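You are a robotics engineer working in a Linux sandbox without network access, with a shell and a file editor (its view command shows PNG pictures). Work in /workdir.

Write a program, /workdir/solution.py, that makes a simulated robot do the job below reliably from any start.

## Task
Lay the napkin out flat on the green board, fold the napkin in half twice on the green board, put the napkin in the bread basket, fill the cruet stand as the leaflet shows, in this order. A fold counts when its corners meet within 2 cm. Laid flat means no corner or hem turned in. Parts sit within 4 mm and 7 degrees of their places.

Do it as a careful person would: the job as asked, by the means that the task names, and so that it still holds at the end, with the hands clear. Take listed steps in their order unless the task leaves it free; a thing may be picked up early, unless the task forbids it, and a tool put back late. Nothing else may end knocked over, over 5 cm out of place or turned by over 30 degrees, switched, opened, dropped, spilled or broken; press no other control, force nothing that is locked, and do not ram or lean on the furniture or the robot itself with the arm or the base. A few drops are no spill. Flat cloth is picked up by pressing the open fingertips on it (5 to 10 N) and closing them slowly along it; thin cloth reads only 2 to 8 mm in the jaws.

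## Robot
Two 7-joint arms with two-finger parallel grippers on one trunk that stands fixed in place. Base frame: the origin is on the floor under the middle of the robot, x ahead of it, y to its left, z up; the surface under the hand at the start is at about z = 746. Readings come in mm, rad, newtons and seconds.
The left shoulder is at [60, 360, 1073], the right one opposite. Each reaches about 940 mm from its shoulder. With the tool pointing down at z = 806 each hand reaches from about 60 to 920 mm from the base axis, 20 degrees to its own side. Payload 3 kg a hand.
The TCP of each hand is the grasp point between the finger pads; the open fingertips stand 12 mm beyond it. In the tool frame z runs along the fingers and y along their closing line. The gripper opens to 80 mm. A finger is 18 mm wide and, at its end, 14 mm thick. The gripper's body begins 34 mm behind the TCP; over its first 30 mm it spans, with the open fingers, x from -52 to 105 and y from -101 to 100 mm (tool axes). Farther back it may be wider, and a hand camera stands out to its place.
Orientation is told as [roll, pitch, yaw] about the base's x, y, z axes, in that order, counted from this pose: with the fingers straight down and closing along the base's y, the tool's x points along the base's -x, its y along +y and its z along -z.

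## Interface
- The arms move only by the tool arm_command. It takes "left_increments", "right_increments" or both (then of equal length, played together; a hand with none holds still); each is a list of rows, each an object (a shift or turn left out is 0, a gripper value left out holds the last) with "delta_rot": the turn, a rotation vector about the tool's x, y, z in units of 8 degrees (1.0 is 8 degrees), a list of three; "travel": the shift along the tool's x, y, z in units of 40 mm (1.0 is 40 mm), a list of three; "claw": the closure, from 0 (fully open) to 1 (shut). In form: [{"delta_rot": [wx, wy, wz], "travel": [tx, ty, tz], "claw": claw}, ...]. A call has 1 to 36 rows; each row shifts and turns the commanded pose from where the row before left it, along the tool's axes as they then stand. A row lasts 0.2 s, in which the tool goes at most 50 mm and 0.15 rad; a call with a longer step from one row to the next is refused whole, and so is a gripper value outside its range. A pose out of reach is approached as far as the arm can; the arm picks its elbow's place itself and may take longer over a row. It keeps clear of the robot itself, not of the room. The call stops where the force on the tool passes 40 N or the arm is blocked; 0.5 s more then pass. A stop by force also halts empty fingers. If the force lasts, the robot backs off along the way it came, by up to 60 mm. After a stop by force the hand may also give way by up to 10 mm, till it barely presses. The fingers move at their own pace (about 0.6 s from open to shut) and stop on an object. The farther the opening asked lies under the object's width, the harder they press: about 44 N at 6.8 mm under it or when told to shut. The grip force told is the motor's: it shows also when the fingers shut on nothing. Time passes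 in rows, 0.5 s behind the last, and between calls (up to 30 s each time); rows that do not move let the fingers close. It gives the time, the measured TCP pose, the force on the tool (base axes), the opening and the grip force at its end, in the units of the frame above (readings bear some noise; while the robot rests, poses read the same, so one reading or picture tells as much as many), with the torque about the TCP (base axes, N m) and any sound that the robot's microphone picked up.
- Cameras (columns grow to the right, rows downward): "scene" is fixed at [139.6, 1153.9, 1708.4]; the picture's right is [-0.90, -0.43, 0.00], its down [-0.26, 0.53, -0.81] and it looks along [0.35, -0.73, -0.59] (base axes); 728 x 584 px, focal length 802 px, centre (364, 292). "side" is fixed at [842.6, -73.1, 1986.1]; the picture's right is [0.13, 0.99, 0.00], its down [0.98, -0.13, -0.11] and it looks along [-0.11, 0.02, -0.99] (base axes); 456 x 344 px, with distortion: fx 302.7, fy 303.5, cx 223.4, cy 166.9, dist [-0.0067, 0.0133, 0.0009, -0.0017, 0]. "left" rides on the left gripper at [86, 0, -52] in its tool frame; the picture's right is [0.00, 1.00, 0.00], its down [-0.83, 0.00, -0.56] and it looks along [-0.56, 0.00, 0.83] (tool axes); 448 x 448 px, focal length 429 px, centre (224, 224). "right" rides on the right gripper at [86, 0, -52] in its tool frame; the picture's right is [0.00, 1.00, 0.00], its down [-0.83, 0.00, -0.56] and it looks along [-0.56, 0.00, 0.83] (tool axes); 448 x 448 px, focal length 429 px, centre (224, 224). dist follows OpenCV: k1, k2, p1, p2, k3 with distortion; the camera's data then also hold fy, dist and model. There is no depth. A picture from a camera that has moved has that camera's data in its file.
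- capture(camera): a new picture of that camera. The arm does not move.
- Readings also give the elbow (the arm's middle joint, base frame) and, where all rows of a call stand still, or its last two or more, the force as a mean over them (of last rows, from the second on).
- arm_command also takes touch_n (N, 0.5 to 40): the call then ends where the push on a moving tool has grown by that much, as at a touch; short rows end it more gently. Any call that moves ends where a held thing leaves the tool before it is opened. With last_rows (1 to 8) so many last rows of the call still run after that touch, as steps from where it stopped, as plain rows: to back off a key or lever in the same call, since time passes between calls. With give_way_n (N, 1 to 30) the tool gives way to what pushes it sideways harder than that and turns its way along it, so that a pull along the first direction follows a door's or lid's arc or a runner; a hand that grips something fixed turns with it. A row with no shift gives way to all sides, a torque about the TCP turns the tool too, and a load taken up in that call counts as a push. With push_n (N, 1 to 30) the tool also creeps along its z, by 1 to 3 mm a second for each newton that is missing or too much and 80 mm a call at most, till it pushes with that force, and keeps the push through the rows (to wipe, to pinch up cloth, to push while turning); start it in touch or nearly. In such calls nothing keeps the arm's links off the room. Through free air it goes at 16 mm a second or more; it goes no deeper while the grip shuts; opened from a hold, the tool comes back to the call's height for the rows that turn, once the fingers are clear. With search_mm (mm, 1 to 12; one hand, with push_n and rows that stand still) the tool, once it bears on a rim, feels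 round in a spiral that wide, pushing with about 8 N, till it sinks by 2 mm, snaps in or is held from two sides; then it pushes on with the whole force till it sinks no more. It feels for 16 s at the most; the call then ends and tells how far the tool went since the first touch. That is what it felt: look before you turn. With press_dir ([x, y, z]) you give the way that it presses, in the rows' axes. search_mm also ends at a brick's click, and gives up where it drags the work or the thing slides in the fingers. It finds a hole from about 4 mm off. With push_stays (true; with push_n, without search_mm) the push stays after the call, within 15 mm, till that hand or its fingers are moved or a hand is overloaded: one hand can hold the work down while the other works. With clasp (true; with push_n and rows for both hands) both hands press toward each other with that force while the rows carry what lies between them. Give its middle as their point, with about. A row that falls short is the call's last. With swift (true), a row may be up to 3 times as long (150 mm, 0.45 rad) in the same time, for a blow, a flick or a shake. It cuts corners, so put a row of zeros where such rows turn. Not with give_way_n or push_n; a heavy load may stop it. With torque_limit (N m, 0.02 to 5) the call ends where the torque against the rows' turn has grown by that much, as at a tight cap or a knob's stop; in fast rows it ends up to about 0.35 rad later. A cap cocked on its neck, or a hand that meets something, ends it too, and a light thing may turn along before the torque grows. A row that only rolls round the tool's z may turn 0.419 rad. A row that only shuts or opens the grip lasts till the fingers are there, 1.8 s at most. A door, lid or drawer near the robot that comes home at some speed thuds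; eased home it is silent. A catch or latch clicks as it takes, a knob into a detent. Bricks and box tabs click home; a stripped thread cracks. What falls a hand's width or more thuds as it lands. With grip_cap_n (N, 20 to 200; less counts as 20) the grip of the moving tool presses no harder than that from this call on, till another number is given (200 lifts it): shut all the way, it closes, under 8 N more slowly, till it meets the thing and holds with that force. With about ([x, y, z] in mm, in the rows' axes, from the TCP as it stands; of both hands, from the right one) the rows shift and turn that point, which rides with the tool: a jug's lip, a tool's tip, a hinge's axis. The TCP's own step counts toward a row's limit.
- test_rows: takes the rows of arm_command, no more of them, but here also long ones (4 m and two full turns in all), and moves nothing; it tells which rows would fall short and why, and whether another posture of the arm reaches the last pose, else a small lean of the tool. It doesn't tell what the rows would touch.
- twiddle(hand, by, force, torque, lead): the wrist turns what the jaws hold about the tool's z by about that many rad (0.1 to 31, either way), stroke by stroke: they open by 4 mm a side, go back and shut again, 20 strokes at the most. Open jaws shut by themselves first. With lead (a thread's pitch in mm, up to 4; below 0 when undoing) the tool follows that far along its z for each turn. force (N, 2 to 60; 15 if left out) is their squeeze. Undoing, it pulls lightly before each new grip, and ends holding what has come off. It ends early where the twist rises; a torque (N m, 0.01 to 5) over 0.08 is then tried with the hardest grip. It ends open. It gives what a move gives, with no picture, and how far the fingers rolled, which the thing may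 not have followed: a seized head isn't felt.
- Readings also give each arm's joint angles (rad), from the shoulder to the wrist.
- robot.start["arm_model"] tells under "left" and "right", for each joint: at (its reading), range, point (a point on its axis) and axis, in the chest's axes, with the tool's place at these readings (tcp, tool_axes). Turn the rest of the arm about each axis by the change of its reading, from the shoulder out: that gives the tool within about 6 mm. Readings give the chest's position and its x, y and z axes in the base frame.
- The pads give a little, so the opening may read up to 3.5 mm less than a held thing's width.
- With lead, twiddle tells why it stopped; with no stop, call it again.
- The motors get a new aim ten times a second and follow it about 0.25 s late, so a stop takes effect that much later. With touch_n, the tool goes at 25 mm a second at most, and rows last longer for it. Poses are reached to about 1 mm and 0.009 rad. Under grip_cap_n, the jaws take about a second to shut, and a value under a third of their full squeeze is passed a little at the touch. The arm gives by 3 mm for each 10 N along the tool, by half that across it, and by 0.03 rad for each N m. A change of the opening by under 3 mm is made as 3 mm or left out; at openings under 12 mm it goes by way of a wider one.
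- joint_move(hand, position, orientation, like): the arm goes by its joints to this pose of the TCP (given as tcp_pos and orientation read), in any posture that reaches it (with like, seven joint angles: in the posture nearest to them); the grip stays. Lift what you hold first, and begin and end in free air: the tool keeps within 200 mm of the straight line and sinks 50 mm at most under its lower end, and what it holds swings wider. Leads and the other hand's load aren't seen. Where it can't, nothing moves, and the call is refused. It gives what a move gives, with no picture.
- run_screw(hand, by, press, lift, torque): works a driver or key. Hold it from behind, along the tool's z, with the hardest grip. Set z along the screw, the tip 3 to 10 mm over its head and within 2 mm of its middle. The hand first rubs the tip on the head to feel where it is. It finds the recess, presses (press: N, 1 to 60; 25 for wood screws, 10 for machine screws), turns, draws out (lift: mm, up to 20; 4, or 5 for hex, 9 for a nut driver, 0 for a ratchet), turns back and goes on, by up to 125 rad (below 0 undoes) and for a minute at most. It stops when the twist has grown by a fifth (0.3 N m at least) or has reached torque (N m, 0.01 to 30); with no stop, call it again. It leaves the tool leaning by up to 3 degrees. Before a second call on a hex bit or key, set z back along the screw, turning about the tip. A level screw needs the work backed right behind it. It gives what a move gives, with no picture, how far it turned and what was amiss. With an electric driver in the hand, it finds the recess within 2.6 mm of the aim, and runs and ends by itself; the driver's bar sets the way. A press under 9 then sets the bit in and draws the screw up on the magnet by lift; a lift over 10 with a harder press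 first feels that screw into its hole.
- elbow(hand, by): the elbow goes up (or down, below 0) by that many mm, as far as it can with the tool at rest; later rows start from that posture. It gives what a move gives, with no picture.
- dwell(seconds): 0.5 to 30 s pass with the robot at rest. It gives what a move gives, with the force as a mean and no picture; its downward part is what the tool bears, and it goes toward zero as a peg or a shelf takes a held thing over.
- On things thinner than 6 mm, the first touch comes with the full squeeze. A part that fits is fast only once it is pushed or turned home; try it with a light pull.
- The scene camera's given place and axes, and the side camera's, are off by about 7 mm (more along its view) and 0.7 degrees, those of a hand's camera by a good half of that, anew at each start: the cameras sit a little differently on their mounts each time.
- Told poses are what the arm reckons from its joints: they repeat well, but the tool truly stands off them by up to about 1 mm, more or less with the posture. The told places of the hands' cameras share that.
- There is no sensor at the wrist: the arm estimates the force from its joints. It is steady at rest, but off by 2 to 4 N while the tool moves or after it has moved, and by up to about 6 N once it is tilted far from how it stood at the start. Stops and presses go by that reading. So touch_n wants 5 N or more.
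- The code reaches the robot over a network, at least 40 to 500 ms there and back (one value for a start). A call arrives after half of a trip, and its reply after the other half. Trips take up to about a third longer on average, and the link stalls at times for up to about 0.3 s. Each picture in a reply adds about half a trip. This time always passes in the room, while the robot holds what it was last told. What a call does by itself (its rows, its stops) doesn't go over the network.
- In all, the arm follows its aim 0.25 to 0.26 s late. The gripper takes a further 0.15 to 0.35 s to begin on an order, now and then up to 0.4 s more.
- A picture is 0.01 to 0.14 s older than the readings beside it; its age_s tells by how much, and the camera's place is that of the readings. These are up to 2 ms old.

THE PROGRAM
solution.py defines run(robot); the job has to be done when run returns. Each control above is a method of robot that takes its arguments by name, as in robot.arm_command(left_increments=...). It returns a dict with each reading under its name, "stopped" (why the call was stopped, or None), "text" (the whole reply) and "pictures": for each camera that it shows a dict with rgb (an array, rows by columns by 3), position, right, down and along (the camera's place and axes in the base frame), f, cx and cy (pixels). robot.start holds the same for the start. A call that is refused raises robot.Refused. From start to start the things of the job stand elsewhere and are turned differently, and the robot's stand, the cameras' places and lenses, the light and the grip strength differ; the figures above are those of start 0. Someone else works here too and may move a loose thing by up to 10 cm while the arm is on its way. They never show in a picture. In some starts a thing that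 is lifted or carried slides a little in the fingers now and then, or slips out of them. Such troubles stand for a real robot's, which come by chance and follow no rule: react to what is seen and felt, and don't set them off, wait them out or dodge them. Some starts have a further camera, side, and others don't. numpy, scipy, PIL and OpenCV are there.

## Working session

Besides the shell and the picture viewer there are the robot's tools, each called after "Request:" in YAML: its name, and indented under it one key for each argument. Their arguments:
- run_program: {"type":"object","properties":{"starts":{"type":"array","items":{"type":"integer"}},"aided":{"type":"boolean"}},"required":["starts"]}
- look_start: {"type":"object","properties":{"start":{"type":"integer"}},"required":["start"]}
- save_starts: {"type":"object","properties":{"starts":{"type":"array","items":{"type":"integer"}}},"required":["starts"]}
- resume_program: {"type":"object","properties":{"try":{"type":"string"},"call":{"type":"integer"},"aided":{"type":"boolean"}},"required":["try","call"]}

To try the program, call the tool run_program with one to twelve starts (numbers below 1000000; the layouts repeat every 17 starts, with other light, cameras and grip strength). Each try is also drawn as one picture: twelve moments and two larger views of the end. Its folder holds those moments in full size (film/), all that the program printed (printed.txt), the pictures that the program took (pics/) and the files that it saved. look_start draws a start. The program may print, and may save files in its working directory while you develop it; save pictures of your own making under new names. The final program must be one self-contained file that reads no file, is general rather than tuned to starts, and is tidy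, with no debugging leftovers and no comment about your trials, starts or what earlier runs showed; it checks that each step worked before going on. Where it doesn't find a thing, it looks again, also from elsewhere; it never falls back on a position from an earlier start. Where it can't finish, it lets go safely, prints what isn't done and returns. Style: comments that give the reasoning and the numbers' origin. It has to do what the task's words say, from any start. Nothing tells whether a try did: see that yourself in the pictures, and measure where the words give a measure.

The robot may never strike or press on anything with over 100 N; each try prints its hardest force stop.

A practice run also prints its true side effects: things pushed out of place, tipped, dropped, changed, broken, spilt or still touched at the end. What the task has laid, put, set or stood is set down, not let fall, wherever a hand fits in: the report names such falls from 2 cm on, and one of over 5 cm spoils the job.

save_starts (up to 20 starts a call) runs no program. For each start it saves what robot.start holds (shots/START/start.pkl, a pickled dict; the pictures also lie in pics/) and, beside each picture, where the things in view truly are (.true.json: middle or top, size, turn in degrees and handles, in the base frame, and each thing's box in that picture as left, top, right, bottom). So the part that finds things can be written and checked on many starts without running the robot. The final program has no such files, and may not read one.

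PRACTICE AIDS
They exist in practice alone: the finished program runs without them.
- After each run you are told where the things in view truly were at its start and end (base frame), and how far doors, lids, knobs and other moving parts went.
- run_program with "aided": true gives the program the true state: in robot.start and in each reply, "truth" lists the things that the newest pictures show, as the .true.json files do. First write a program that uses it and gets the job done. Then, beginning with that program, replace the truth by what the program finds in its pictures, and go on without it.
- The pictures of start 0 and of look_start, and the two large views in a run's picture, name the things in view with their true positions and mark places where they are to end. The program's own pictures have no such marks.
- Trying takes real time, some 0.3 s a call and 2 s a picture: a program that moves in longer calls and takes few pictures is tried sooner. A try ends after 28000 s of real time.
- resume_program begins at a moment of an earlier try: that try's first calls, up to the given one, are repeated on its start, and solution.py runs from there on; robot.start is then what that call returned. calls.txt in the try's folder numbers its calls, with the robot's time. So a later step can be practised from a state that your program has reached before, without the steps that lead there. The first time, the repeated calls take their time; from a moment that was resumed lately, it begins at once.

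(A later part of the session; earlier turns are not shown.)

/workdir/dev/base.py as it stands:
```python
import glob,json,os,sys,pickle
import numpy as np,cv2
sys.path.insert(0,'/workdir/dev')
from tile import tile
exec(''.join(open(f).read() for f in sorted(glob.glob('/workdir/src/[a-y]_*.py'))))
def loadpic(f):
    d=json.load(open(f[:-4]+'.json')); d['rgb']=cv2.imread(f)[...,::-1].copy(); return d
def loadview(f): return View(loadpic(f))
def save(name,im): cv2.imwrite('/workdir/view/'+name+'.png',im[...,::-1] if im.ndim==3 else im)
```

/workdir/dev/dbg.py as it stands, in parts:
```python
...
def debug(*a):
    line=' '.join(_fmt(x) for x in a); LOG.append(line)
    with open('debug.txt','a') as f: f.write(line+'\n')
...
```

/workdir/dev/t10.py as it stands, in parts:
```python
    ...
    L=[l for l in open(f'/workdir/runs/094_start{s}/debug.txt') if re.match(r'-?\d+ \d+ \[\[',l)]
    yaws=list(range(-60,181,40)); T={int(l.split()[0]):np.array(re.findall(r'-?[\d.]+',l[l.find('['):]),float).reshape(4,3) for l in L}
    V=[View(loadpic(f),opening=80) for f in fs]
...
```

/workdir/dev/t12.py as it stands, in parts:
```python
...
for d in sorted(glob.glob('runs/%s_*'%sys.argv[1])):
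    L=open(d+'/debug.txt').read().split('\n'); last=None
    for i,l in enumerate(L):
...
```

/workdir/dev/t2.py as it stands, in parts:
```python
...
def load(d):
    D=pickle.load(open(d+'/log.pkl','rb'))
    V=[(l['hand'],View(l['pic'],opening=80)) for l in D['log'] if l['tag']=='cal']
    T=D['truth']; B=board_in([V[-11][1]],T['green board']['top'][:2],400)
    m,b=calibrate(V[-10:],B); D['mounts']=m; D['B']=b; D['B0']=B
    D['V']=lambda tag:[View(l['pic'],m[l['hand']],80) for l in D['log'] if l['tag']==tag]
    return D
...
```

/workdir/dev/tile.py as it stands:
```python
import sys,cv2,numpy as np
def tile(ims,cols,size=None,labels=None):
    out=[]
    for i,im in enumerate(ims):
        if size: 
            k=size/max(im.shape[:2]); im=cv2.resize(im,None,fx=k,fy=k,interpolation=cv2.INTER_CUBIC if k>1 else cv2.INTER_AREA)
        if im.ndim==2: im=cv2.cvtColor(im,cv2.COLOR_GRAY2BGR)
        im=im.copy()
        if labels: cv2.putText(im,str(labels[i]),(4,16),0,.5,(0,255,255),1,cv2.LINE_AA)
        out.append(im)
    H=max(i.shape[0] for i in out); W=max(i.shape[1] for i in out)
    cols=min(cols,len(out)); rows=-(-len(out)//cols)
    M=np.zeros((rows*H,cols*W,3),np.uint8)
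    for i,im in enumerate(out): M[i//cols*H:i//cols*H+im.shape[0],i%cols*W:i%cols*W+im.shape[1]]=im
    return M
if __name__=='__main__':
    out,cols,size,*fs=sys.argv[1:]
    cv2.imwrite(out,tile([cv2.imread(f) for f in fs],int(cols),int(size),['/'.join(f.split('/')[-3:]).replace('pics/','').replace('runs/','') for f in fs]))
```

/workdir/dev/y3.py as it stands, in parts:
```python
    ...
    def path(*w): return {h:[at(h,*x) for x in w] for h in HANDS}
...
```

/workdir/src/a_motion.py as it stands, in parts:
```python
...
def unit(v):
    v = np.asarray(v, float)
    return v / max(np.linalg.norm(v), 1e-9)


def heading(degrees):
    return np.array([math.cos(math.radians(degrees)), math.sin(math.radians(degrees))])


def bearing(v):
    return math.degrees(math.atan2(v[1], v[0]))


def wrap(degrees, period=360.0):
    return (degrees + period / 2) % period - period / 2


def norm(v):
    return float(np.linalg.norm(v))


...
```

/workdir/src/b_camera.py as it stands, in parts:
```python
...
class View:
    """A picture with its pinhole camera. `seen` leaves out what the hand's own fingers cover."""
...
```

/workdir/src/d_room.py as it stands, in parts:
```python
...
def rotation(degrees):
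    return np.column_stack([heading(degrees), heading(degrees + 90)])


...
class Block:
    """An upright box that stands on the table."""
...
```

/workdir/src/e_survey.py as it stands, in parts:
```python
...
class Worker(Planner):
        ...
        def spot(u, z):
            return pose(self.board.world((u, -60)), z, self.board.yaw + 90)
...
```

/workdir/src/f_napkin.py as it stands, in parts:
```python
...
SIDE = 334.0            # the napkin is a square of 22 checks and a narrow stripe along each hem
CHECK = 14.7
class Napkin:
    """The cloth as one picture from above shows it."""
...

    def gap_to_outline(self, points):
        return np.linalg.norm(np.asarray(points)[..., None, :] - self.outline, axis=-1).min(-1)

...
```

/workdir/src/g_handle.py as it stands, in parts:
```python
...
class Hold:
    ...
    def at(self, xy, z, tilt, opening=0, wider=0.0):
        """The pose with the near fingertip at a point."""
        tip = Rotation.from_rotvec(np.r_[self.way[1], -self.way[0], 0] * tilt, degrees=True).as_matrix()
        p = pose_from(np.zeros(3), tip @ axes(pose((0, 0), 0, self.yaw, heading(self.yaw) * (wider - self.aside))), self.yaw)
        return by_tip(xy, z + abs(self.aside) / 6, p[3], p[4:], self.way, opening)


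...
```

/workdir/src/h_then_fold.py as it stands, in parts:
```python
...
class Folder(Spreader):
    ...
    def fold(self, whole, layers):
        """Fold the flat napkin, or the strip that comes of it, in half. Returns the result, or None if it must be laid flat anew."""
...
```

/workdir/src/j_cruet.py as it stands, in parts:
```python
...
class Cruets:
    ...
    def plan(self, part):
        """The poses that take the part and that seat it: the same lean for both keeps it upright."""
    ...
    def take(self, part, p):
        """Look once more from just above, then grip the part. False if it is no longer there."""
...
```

View /workdir/view/a.png

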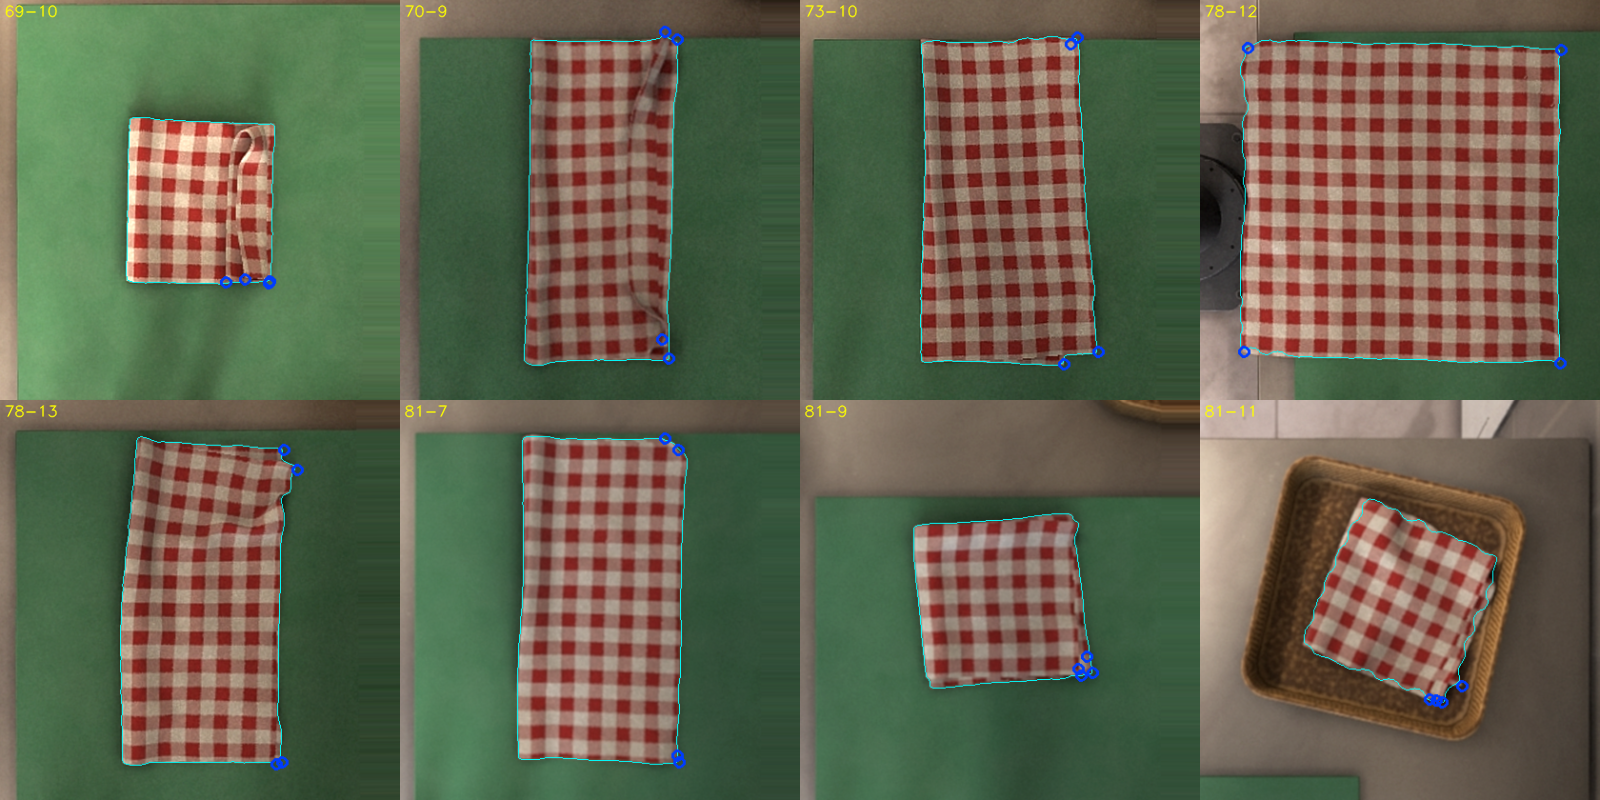

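```bash
cd /workdir; cp -r src src_bak_099; python3 - <<'E'
s=open('src/f_napkin.py').read()
s=s.replace('''    def gap_to_outline(self, points):''','''    def along_checks(self, start, end):
        """From 1 to -1: how well a stretch of the outline runs with the checks next to it, as a hem does."""
        band = np.linspace(start, end, 40)[3:-3, None] + np.arange(5, 28, 2)[:, None] * (rotation(-90) @ unit(end - start))
        down, right = (self.plan.at(slope, band) for slope in np.gradient(self.pink))
        return np.average(np.cos(4 * (np.arctan2(down, right) - math.radians(bearing(end - start)))), weights=down ** 2 + right ** 2 + 1e-9)

    def hem_spots(self):
        """Places just inside a hem and well away from its corners, each with the hem's bearing; the best come first."""
        bends = cv2.approxPolyDP(self.outline.astype(np.float32), 6, True)[:, 0].astype(float)
        stretches = list(zip(bends, np.roll(bends, -1, 0)))
        hems = [norm(end - start) > 30 and self.along_checks(start, end) > 0.3 for start, end in stretches]
        spots = []
        for i, (start, end) in enumerate(stretches):
            length, way = norm(end - start), bearing(end - start)
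            # A hem ends at a corner if another one joins it squarely there; elsewhere it runs on into a ridge or a fold.
            square = [max(hems[j] - abs(wrap(side * (bearing(stretches[j][1] - stretches[j][0]) - way) + 90)) / 45, 0)
                      for side, j in ((-1, i - 1), (1, (i + 1) % len(bends)))]
            far = min(length - 22, SIDE / 2) if abs(square[0] - square[1]) > 0.3 else length / 2
            if hems[i] and far > 55:
                along = far if square[0] > square[1] else length - far
                spots.append((far, start + rotation(way) @ (along, -21), way))
        return [spot[1:] for spot in sorted(spots, key=lambda spot: -spot[0])]

    def gap_to_outline(self, points):''')
open('src/f_napkin.py','w').write(s)
E
cat > dev/h1.py <<'E'
from base import *
import re
fs=[]
for d in sorted(glob.glob('/workdir/runs/099_*')):
    m,c,y,*_=pickle.load(open(d+'/cal.pkl','rb')); B=Block(c,y,(205,210),746)
    for l in open(d+'/debug.txt'):
        k=re.match(r'  snap (\d+) #(\d+) \S+ (\[\[.*\]\])',l)
        if k: fs.append((d,int(k[1]),int(k[2]),m,B,np.array(re.findall(r'-?[\d.]+',k[3]),float).reshape(4,3)))
sel=[f for f in fs if f[1]==1] if sys.argv[1]=='1' else [f for f in fs if f[1]==2]
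ims=[];names=[]
for d,n,call,m,B,T in sel:
    f='%s/pics/%03d_right.png'%(d,call)
    N=Napkin(View(loadpic(f),m['right'],80),B); o=N.plan.origin; I=lambda p:tuple(np.round(p-o).astype(int).tolist())
    im=np.clip(N.plan.rgb,0,255).astype(np.uint8).copy()
    b=cv2.approxPolyDP(N.outline.astype(np.float32),6,True)[:,0].astype(float)
    for s,e in zip(b,np.roll(b,-1,0)):
        a=N.along_checks(s,e); cv2.line(im,I(s),I(e),(0,255,0) if a>0.3 else (0,0,255),2)
        if norm(s-e)>60: cv2.putText(im,'%.1f'%a,I((s+e)/2+rotation(90)@unit(e-s)*25-(12,-5)),0,0.5,(255,255,0),1)
    for i,(p,w) in enumerate(N.hem_spots()): cv2.line(im,I(p-23*heading(w)),I(p+23*heading(w)),(0,255,255) if i==0 else (255,0,255),4)
    for k in T: cv2.circle(im,I(k[:2]),5,(0,60,255),2)
    m_=np.clip(((N.outline.min(0)+N.outline.max(0))/2-o).astype(int),210,510)
    ims.append(im[m_[1]-210:m_[1]+210,m_[0]-210:m_[0]+210,::-1]); names.append(d[-2:])
cv2.imwrite('/workdir/view/a.png',tile(ims,4,380,names))
E
cd dev; python3 h1.py 1
```

```text
Traceback (most recent call last):
  File "/workdir/dev/h1.py", line 13, in <module>
    N=Napkin(View(loadpic(f),m['right'],80),B); o=N.plan.origin; I=lambda p:tuple(np.round(p-o).astype(int).tolist())
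                  ~~~~~~~^^^
  File "/workdir/dev/base.py", line 7, in loadpic
    d=json.load(open(f[:-4]+'.json')); d['rgb']=cv2.imread(f)[...,::-1].copy(); return d
                ~~~~^^^^^^^^^^^^^^^^
FileNotFoundError: [Errno 2] No such file or directory: '/workdir/runs/099_start68/pics/043_right.json'
```

View /workdir/view/a.png

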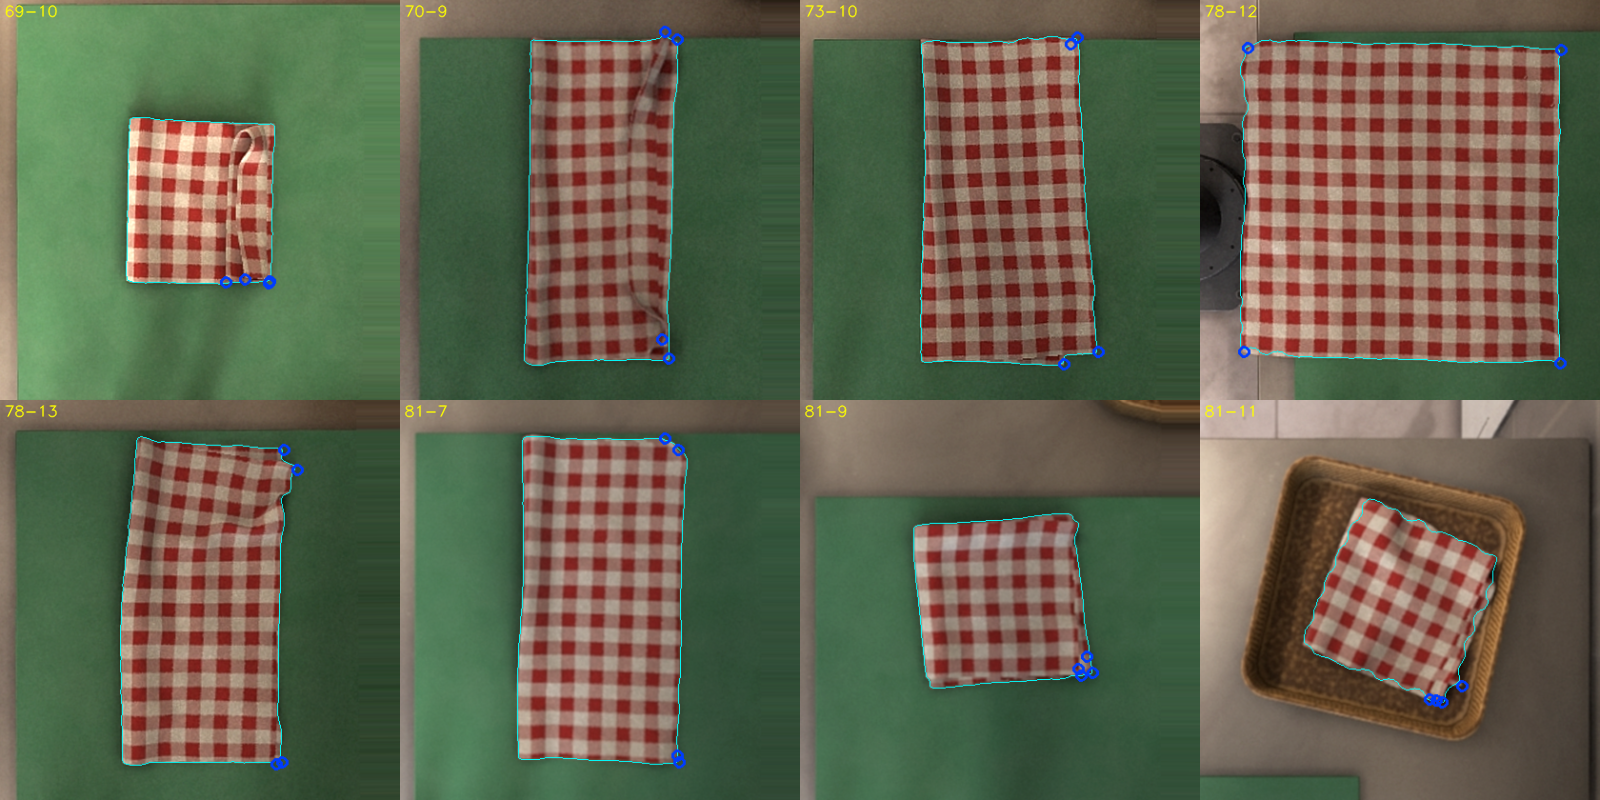

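```bash
cd /workdir; grep -m3 snap runs/099_start68/debug.txt; sed -n '38,52p' runs/099_start68/calls.txt | cut -c1-120; ls runs/099_start68/pics | grep png | tr '\n' ' ' | cut -c1-700
```

```text
  snap 1 #43 0.29 [[638 -294 740] [674 -344 762] [602 -391 778] [512 -215 741]] 805
  snap 2 #115 0.59 [[547 -2.00 747] [726 140 767] [696 -91 748] [666 -204 741]] 772
  snap 3 #138 0.64 [[754 -122 748] [786 112 747] [553 -17.0 747] [516 -151 747]] 767
38 106.3 s arm_command
39 107.5 s elbow
40 107.9 s capture
41 113.2 s arm_command
42 116.1 s arm_command
43 116.5 s capture
44 121.0 s arm_command
45 123.4 s arm_command
46 127.3 s arm_command
47 133.2 s arm_command
48 135.1 s arm_command
49 139.6 s arm_command
50 144.8 s arm_command
51 145.9 s arm_command
52 146.3 s capture
000_left.png 000_right.png 000_scene.png 000_side.png 004_right.png 006_right.png 009_right.png 011_right.png 014_right.png 017_right.png 023_left.png 025_left.png 028_left.png 031_left.png 034_left.png 040_right.png 050_right.png 056_left.png 060_right.png 073_left.png 076_left.png 080_left.png 083_left.png 086_left.png 090_left.png 093_left.png 097_left.png 107_right.png 110_right.png 114_right.png 117_right.png 120_right.png 124_right.png 127_right.png 130_right.png 146_right.png 173_right.png 183_left.png 186_left.png 190_left.png 193_left.png 196_left.png 199_left.png 202_left.png 210_right.png 212_right.png 223_left.png 226_left.png 229_left.png 232_left.png 235_left.png 238_left.png 2
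```

```bash
cd /workdir; cat >> dev/base.py <<'E'
import re
def picfile(d,call):
    caps=[int(l.split()[0]) for l in open(d+'/calls.txt') if l.split()[-1]=='capture']
    return [f for f in sorted(glob.glob(d+'/pics/*.png'),key=lambda f:int(os.path.basename(f).split('_')[0])) if not os.path.basename(f).startswith('000')][caps.index(call)]
E
sed -i "s|f='%s/pics/%03d_right.png'%(d,call)|f=picfile(d,call)|" dev/h1.py; cd dev; python3 h1.py 1
```

```text
(no output)
```

View /workdir/view/a.png

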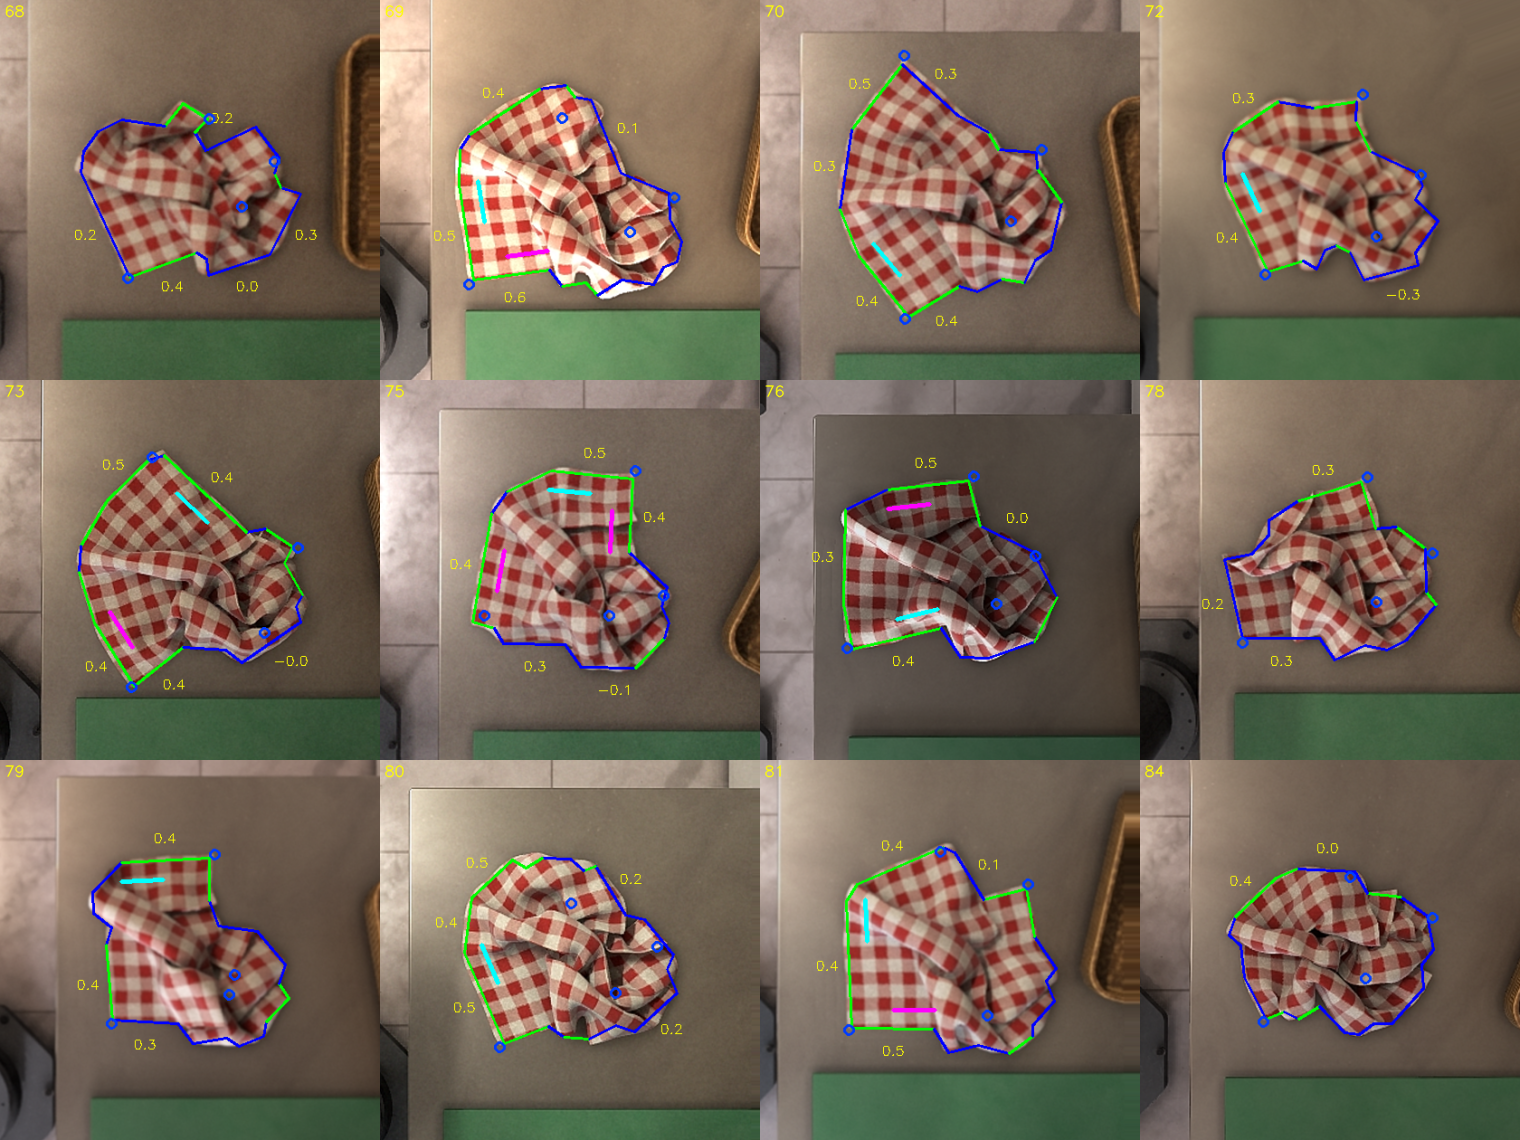

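```bash
cd /workdir; python3 - <<'E'
s=open('src/f_napkin.py').read()
a=s.index('    def along_checks'); b=s.index('    def gap_to_outline')
s=s[:a]+'''    def like_hem(self, points, ways):
        """From 0 to 1: how much of the pattern inside these outline points is that of flat checks which run along `ways`."""
        along, inward = np.meshgrid(np.arange(-28, 29, 2.0), np.arange(4, 33, 2.0))
        values = self.plan.at(self.pink, points[:, None] + along.reshape(-1, 1) * ways[:, None] + inward.reshape(-1, 1) * (ways @ rotation(90))[:, None])
        values -= values.mean(1, keepdims=True)
        waves = [2 * np.abs(np.mean(values * np.exp(1j * math.pi / CHECK * axis.ravel()), 1)) ** 2 for axis in (along, inward)]
        return 2 * np.sqrt(waves[0] * waves[1]) / (values.var(1) + 1e-6)

    def hem_spots(self):
        """Places just inside a flat hem and well away from its corners, each with the hem's bearing; the best come first."""
        ring = self.outline[::4].astype(float)
        ways = np.roll(ring, -6, 0) - np.roll(ring, 6, 0)
        ways /= np.linalg.norm(ways, axis=1, keepdims=True) + 1e-9
        hem = self.like_hem(ring, ways)
        # At a corner the outline turns squarely and the flat hem reaches up to it; at a ridge's mouth it does not.
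        square = np.sum((np.roll(ways, -7, 0) @ rotation(-90)) * np.roll(ways, 7, 0), 1) > 0.93
        corners = ring[square & (np.maximum(np.roll(hem, 8), np.roll(hem, -8)) > 0.6)]
        far = np.linalg.norm(ring[:, None] - corners, axis=-1).min(1, initial=120)
        order = np.argsort(-far - 150 * hem)
        return [(ring[i] + ways[i] @ rotation(90) * 21, bearing(ways[i])) for i in order if hem[i] > 0.5 and far[i] > 50]

'''+s[b:]
open('src/f_napkin.py','w').write(s)
s=open('dev/h1.py').read()
a=s.index("    b=cv2.approx"); b=s.index("    for k in T")
s=s[:a]+'''    ring=N.outline[::4].astype(float); ways=np.roll(ring,-6,0)-np.roll(ring,6,0); ways/=np.linalg.norm(ways,axis=1,keepdims=True)+1e-9
    hem=N.like_hem(ring,ways); square = np.sum((np.roll(ways, -7, 0) @ rotation(-90)) * np.roll(ways, 7, 0), 1) > 0.93
    for p,w,h in zip(ring,ways,hem): cv2.line(im,I(p),I(p-w@rotation(90)*h*30),(0,255,0) if h>0.65 else (255,255,0) if h>0.5 else (0,0,255),1)
    for p in ring[square & (np.maximum(np.roll(hem, 8), np.roll(hem, -8)) > 0.6)]: cv2.circle(im,I(p),3,(255,0,255),-1)
    for i,(p,w) in enumerate(N.hem_spots()[:1]): cv2.line(im,I(p-23*heading(w)),I(p+23*heading(w)),(0,255,255),4)
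'''+s[b:]
open('dev/h1.py','w').write(s)
E
cd dev; python3 h1.py 1
```

```text
(no output)
```

View /workdir/view/a.png

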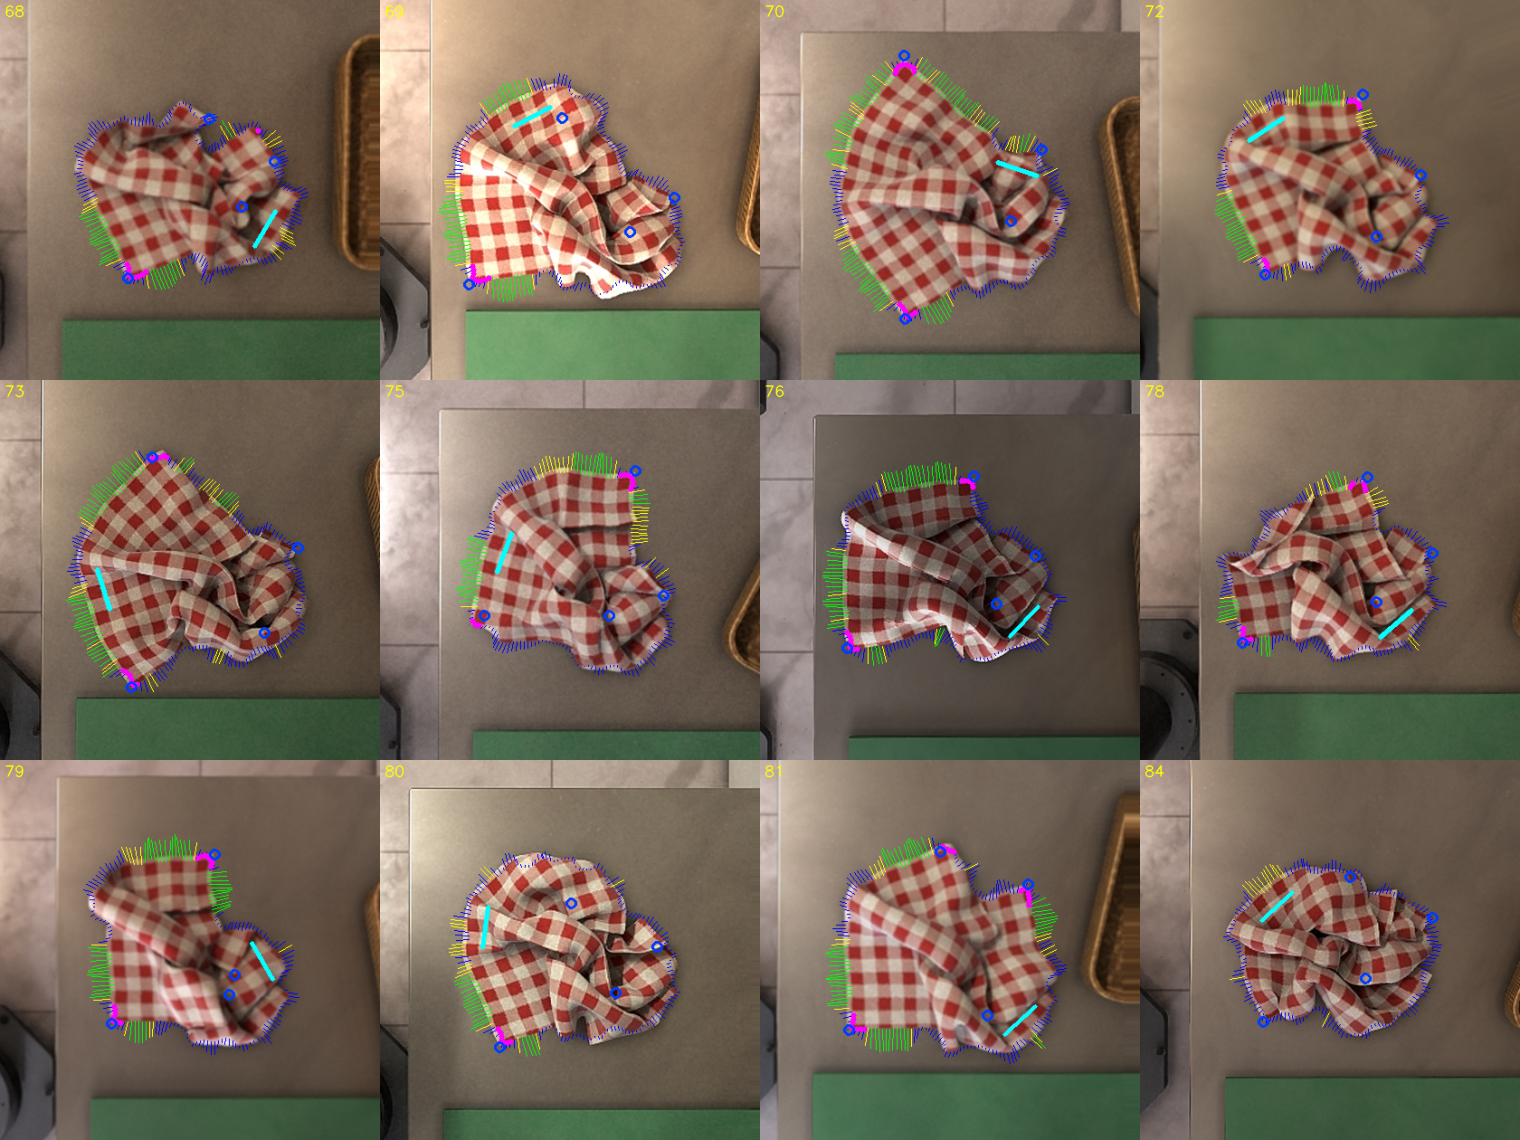

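```bash
cd /workdir; python3 - <<'E'
s=open('src/f_napkin.py').read()
a=s.index('    def hem_spots'); b=s.index('    def gap_to_outline')
s=s[:a]+'''    def hem_spots(self):
        """Places just inside a flat hem, each with the hem's bearing. Those farthest from a corner come first."""
        ring = self.outline[::4].astype(float)
        ways = np.roll(ring, -6, 0) - np.roll(ring, 6, 0)
        ways /= np.linalg.norm(ways, axis=1, keepdims=True) + 1e-9
        hem = ndimage.uniform_filter1d(self.like_hem(ring, ways), 5, mode="wrap") > 0.52
        square = np.sum((np.roll(ways, -7, 0) @ rotation(-90)) * np.roll(ways, 7, 0), 1) > 0.93
        spots = []
        for first in np.nonzero(hem & ~np.roll(hem, 1))[0]:
            run = np.arange(np.argmin(np.roll(hem, -first))) + first
            ends = ring.take([first, run[-1]], 0, mode="wrap")
            # A flat hem ends 25 mm beyond the run, squarely if at a corner; the other end then runs on into a ridge.
            before, after = square.take(first - np.arange(9), mode="wrap").any(), square.take(run[-1] + np.arange(9), mode="wrap").any()
            length, way = norm(ends[1] - ends[0]), unit(ends[1] - ends[0])
            far = length / 2 if before == after else min(length + 12, SIDE / 2 - 20)
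            if length > 25:
                spots.append((far, (ends[0] + way * far if before else ends[1] - way * far) + way @ rotation(90) * 21, bearing(way)))
        return [spot[1:] for spot in sorted(spots, key=lambda spot: -spot[0])]

'''+s[b:]
open('src/f_napkin.py','w').write(s)
E
cd dev; sed -i 's/N.hem_spots()\[:1\]): cv2.line(im,I(p-23\*heading(w)),I(p+23\*heading(w)),(0,255,255),4)/N.hem_spots()[:2]): cv2.line(im,I(p-23*heading(w)),I(p+23*heading(w)),(0,255,255) if i==0 else (255,0,255),4)/' h1.py; python3 h1.py 1; cp ../view/a.png ../view/b.png;  python3 h1.py 2
```

```text
(no output)
```

View /workdir/view/b.png

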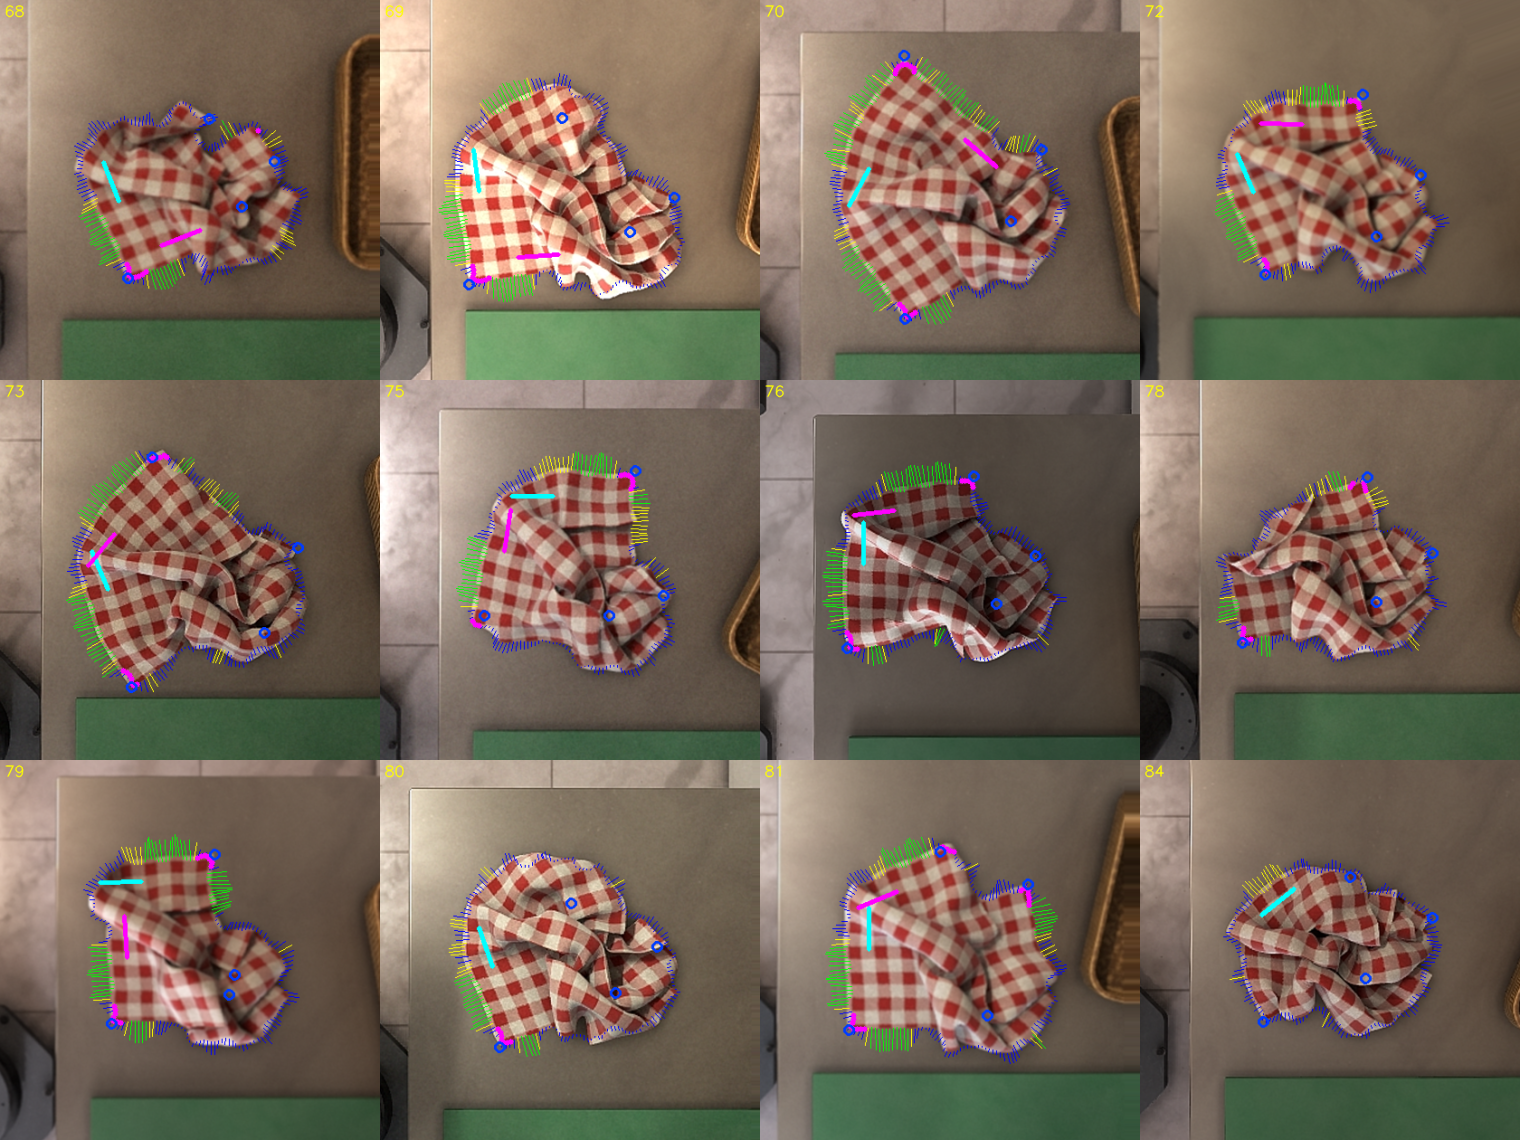

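View /workdir/view/a.png

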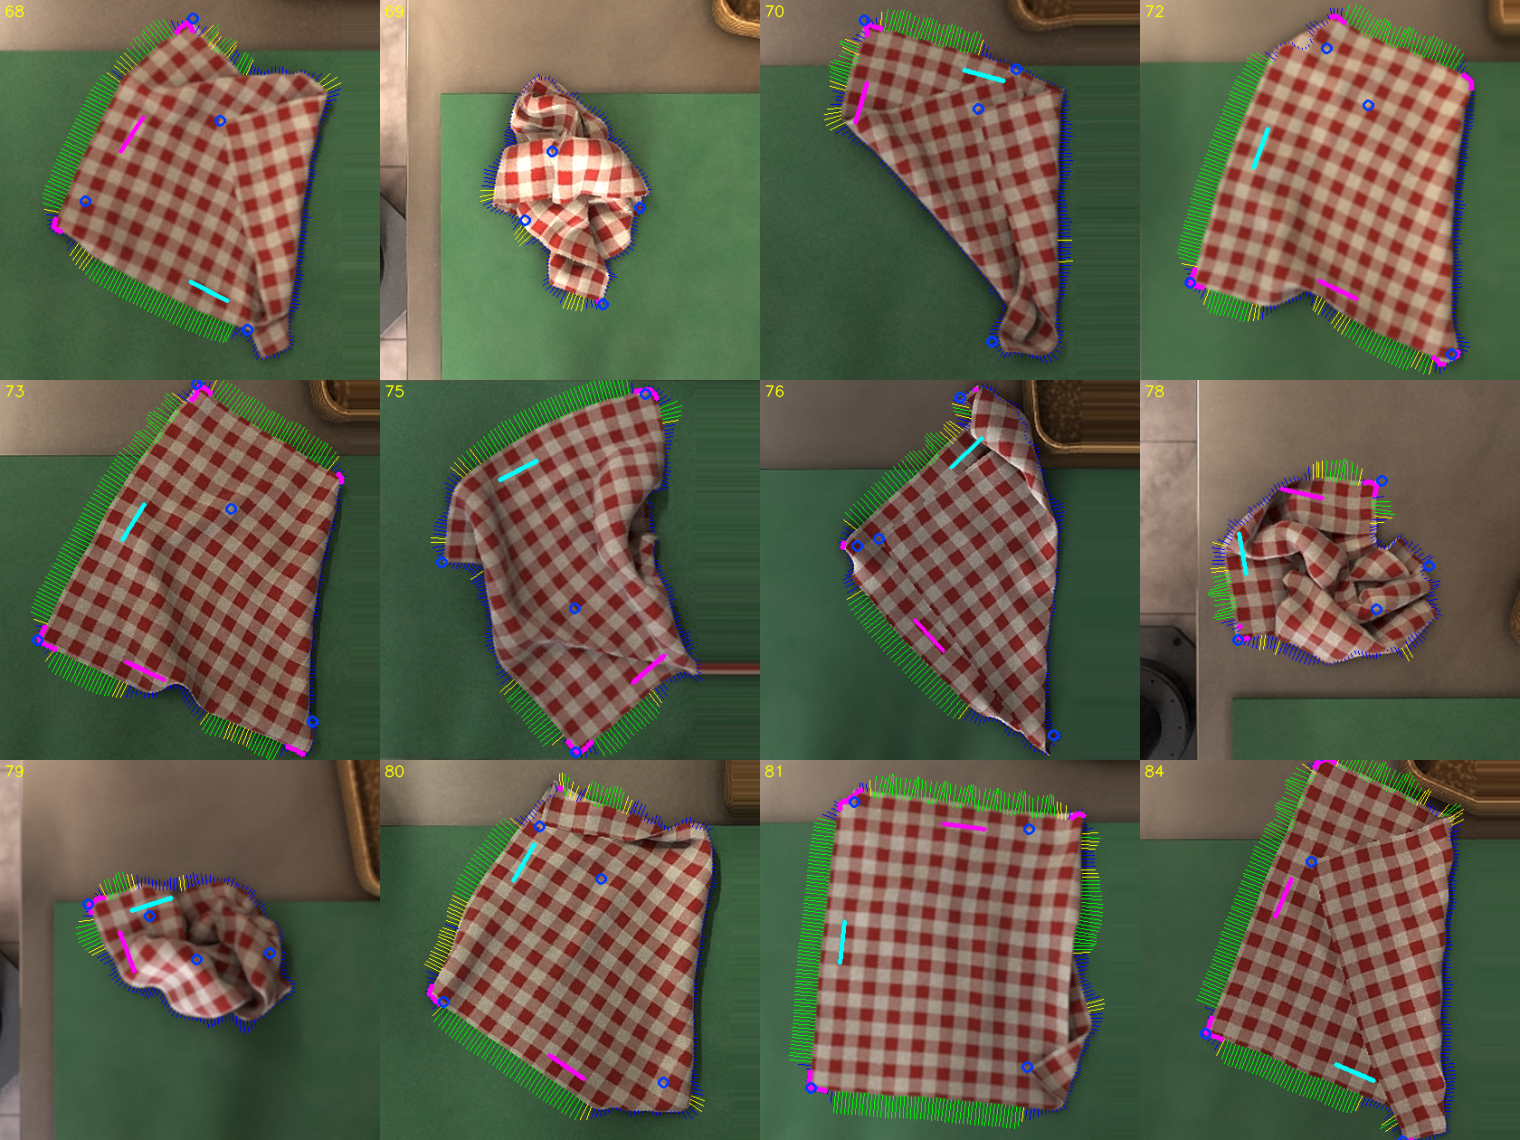

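```bash
cd /workdir; for s in 72 73; do echo == $s; awk '/^t (782|524)/{f=1} f' runs/099_start$s/debug.txt | grep -v "^slide" | head -14 | cut -c1-130; done; echo; for s in 68 69 70 78 80 81 84; do grep -B2 "^scoop" runs/099_start$s/debug.txt | grep -A2 "snap" | grep "snap\|^hem \[[0-9]" | cut -c1-110 | head -4; done; grep -h "^catch False" runs/099*/debug.txt | awk '{printf "%s ",$4}'
```

```text
== 72
t 782 area 1.01 [[335 331 336 339] [[1.47 2.46 3.4 5.5] 1.80]]
hem [-47 -67] [-187 -44] -3.6
  snap 12 #357 0.97 [[283 -262 734] [295 67 724] [615 67 747] [615 -266 749]] 753
hem [20.8 21.2] [-265 -38] 0.07
scoop None [0.00 2.10] [0.00 20.0] [[-0.66 2.52 -1.61 0.03] [0.33 2.85 -1.66 0.58]]
  snap 13 #370 0.97 [[284 -261 733] [294 68 724] [615 67 747] [613 -266 749]] 753
hem [20.8 23.3] [-266 -37] 0.44
  snap 14 #378 0.96 [[312 -261 741] [312 72 741] [643 58 747] [623 -272 749]] 761
hem [-6.3 13.4] [-247 -32] 3.4
  snap 15 #386 0.98 [[303 -265 741] [289 66 729] [619 77 747] [628 -256 749]] 756
hem [16.4 8.7] [-256 -38] -1.32
  snap 16 #394 0.99 [[290 -263 741] [291 69 725] [615 75 747] [623 -257 749]] 753
hem [21.6 13.0] [-261 -38] -1.49
  snap 17 #402 0.97 [[284 -262 739] [292 69 725] [614 71 747] [617 -262 749]] 753
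== 73
t 524 area 1.00 [[334 331 335 331] [[0.15 3.7 0.43 4.1] 1.57]]
hem [-41 -44] [-202 -39] -0.63
  snap 5 #262 0.98 [[334 -264 737] [342 69 725] [664 66 747] [664 -268 750]] 753
hem [21.3 19.4] [-265 -38] -0.33
scoop None [0.00 2.00] [0.00 10.0] [[-0.86 2.50 -1.28 -0.17] [-0.01 2.74 -2.02 0.35]]
  snap 6 #275 0.98 [[334 -264 738] [341 68 725] [664 66 747] [664 -268 750]] 753
hem [21.0 19.8] [-265 -38] -0.22
  snap 7 #283 0.98 [[368 -265 747] [366 69 741] [691 70 747] [697 -265 750]] 755
hem [-5.1 -13.5] [-235 -39] -1.44
  snap 8 #291 1.00 [[336 -263 744] [341 70 736] [672 62 747] [666 -273 750]] 753
hem [13.9 16.8] [-260 -37] 0.50
  snap 9 #299 0.98 [[332 -263 737] [341 68 727] [666 63 747] [663 -272 750]] 753
hem [19.0 20.5] [-264 -37] 0.26
scoop None [12.5 2.00] [0.00 9.8] [[-0.50 2.44 -1.64 0.05] [-0.37 2.71 -2.06 0.25]]

  snap 9 #331 0.98 [[715 -155 747] [713 176 747] [383 170 733] [387 -161 732]] 753
hem [19.7 20.2] [-263 -37] 0.08
  snap 11 #359 0.50 [[718 72 747] [387 84 738] [387 83 740] [719 73 748]] 754
hem [20.2 20.0] [-263 -36] -0.05
  snap 5 #193 0.98 [[335 -209 733] [330 122 734] [663 127 747] [663 -205 747]] 752
hem [19.2 19.5] [-264 -38] 0.06
  snap 9 #237 0.51 [[663 75 747] [333 77 736] [340 84 738] [664 73 747]] 758
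hem [22.1 22.7] [-267 8.6] 0.23
  snap 8 #396 0.98 [[385 -264 732] [388 64 729] [715 60 755] [713 -271 750]] 755
hem [19.3 19.3] [-264 -36] -0.01
  snap 12 #262 0.98 [[238 -207 733] [569 -201 747] [568 127 748] [234 120 734]] 759
hem [18.6 20.4] [-262 -37] 0.30
  snap 5 #305 0.98 [[288 170 727] [283 -162 731] [612 -161 750] [613 171 747]] 753
hem [19.4 21.1] [-264 -38] 0.30
  snap 7 #334 0.50 [[283 83 742] [614 83 750] [613 79 747] [286 83 732]] 752
hem [21.3 20.7] [-265 -40] -0.20
  snap 6 #167 0.99 [[333 222 734] [666 226 747] [667 -104 747] [349 -103 727]] 753
hem [19.3 21.2] [-264 -37] 0.33
  snap 8 #195 0.50 [[337 83 745] [342 84 738] [672 53 747] [657 63 758]] 763
hem [18.7 22.2] [-264 -91] 1.17
  snap 4 #149 0.98 [[712 228 747] [380 219 735] [386 -111 729] [715 -103 747]] 752
hem [20.2 19.6] [-264 -39] -0.11
  snap 6 #176 0.49 [[385 86 733] [382 81 735] [713 87 755] [713 81 747]] 762
hem [20.2 22.4] [-265 -88] 0.78
421 413 401 417 417 412 417 409 405 421 425 417 409 411 409 409 417 425 421 425 425 425 417 421 425 425 425 421 413 409 413 413 425 421 425 413 425 
```

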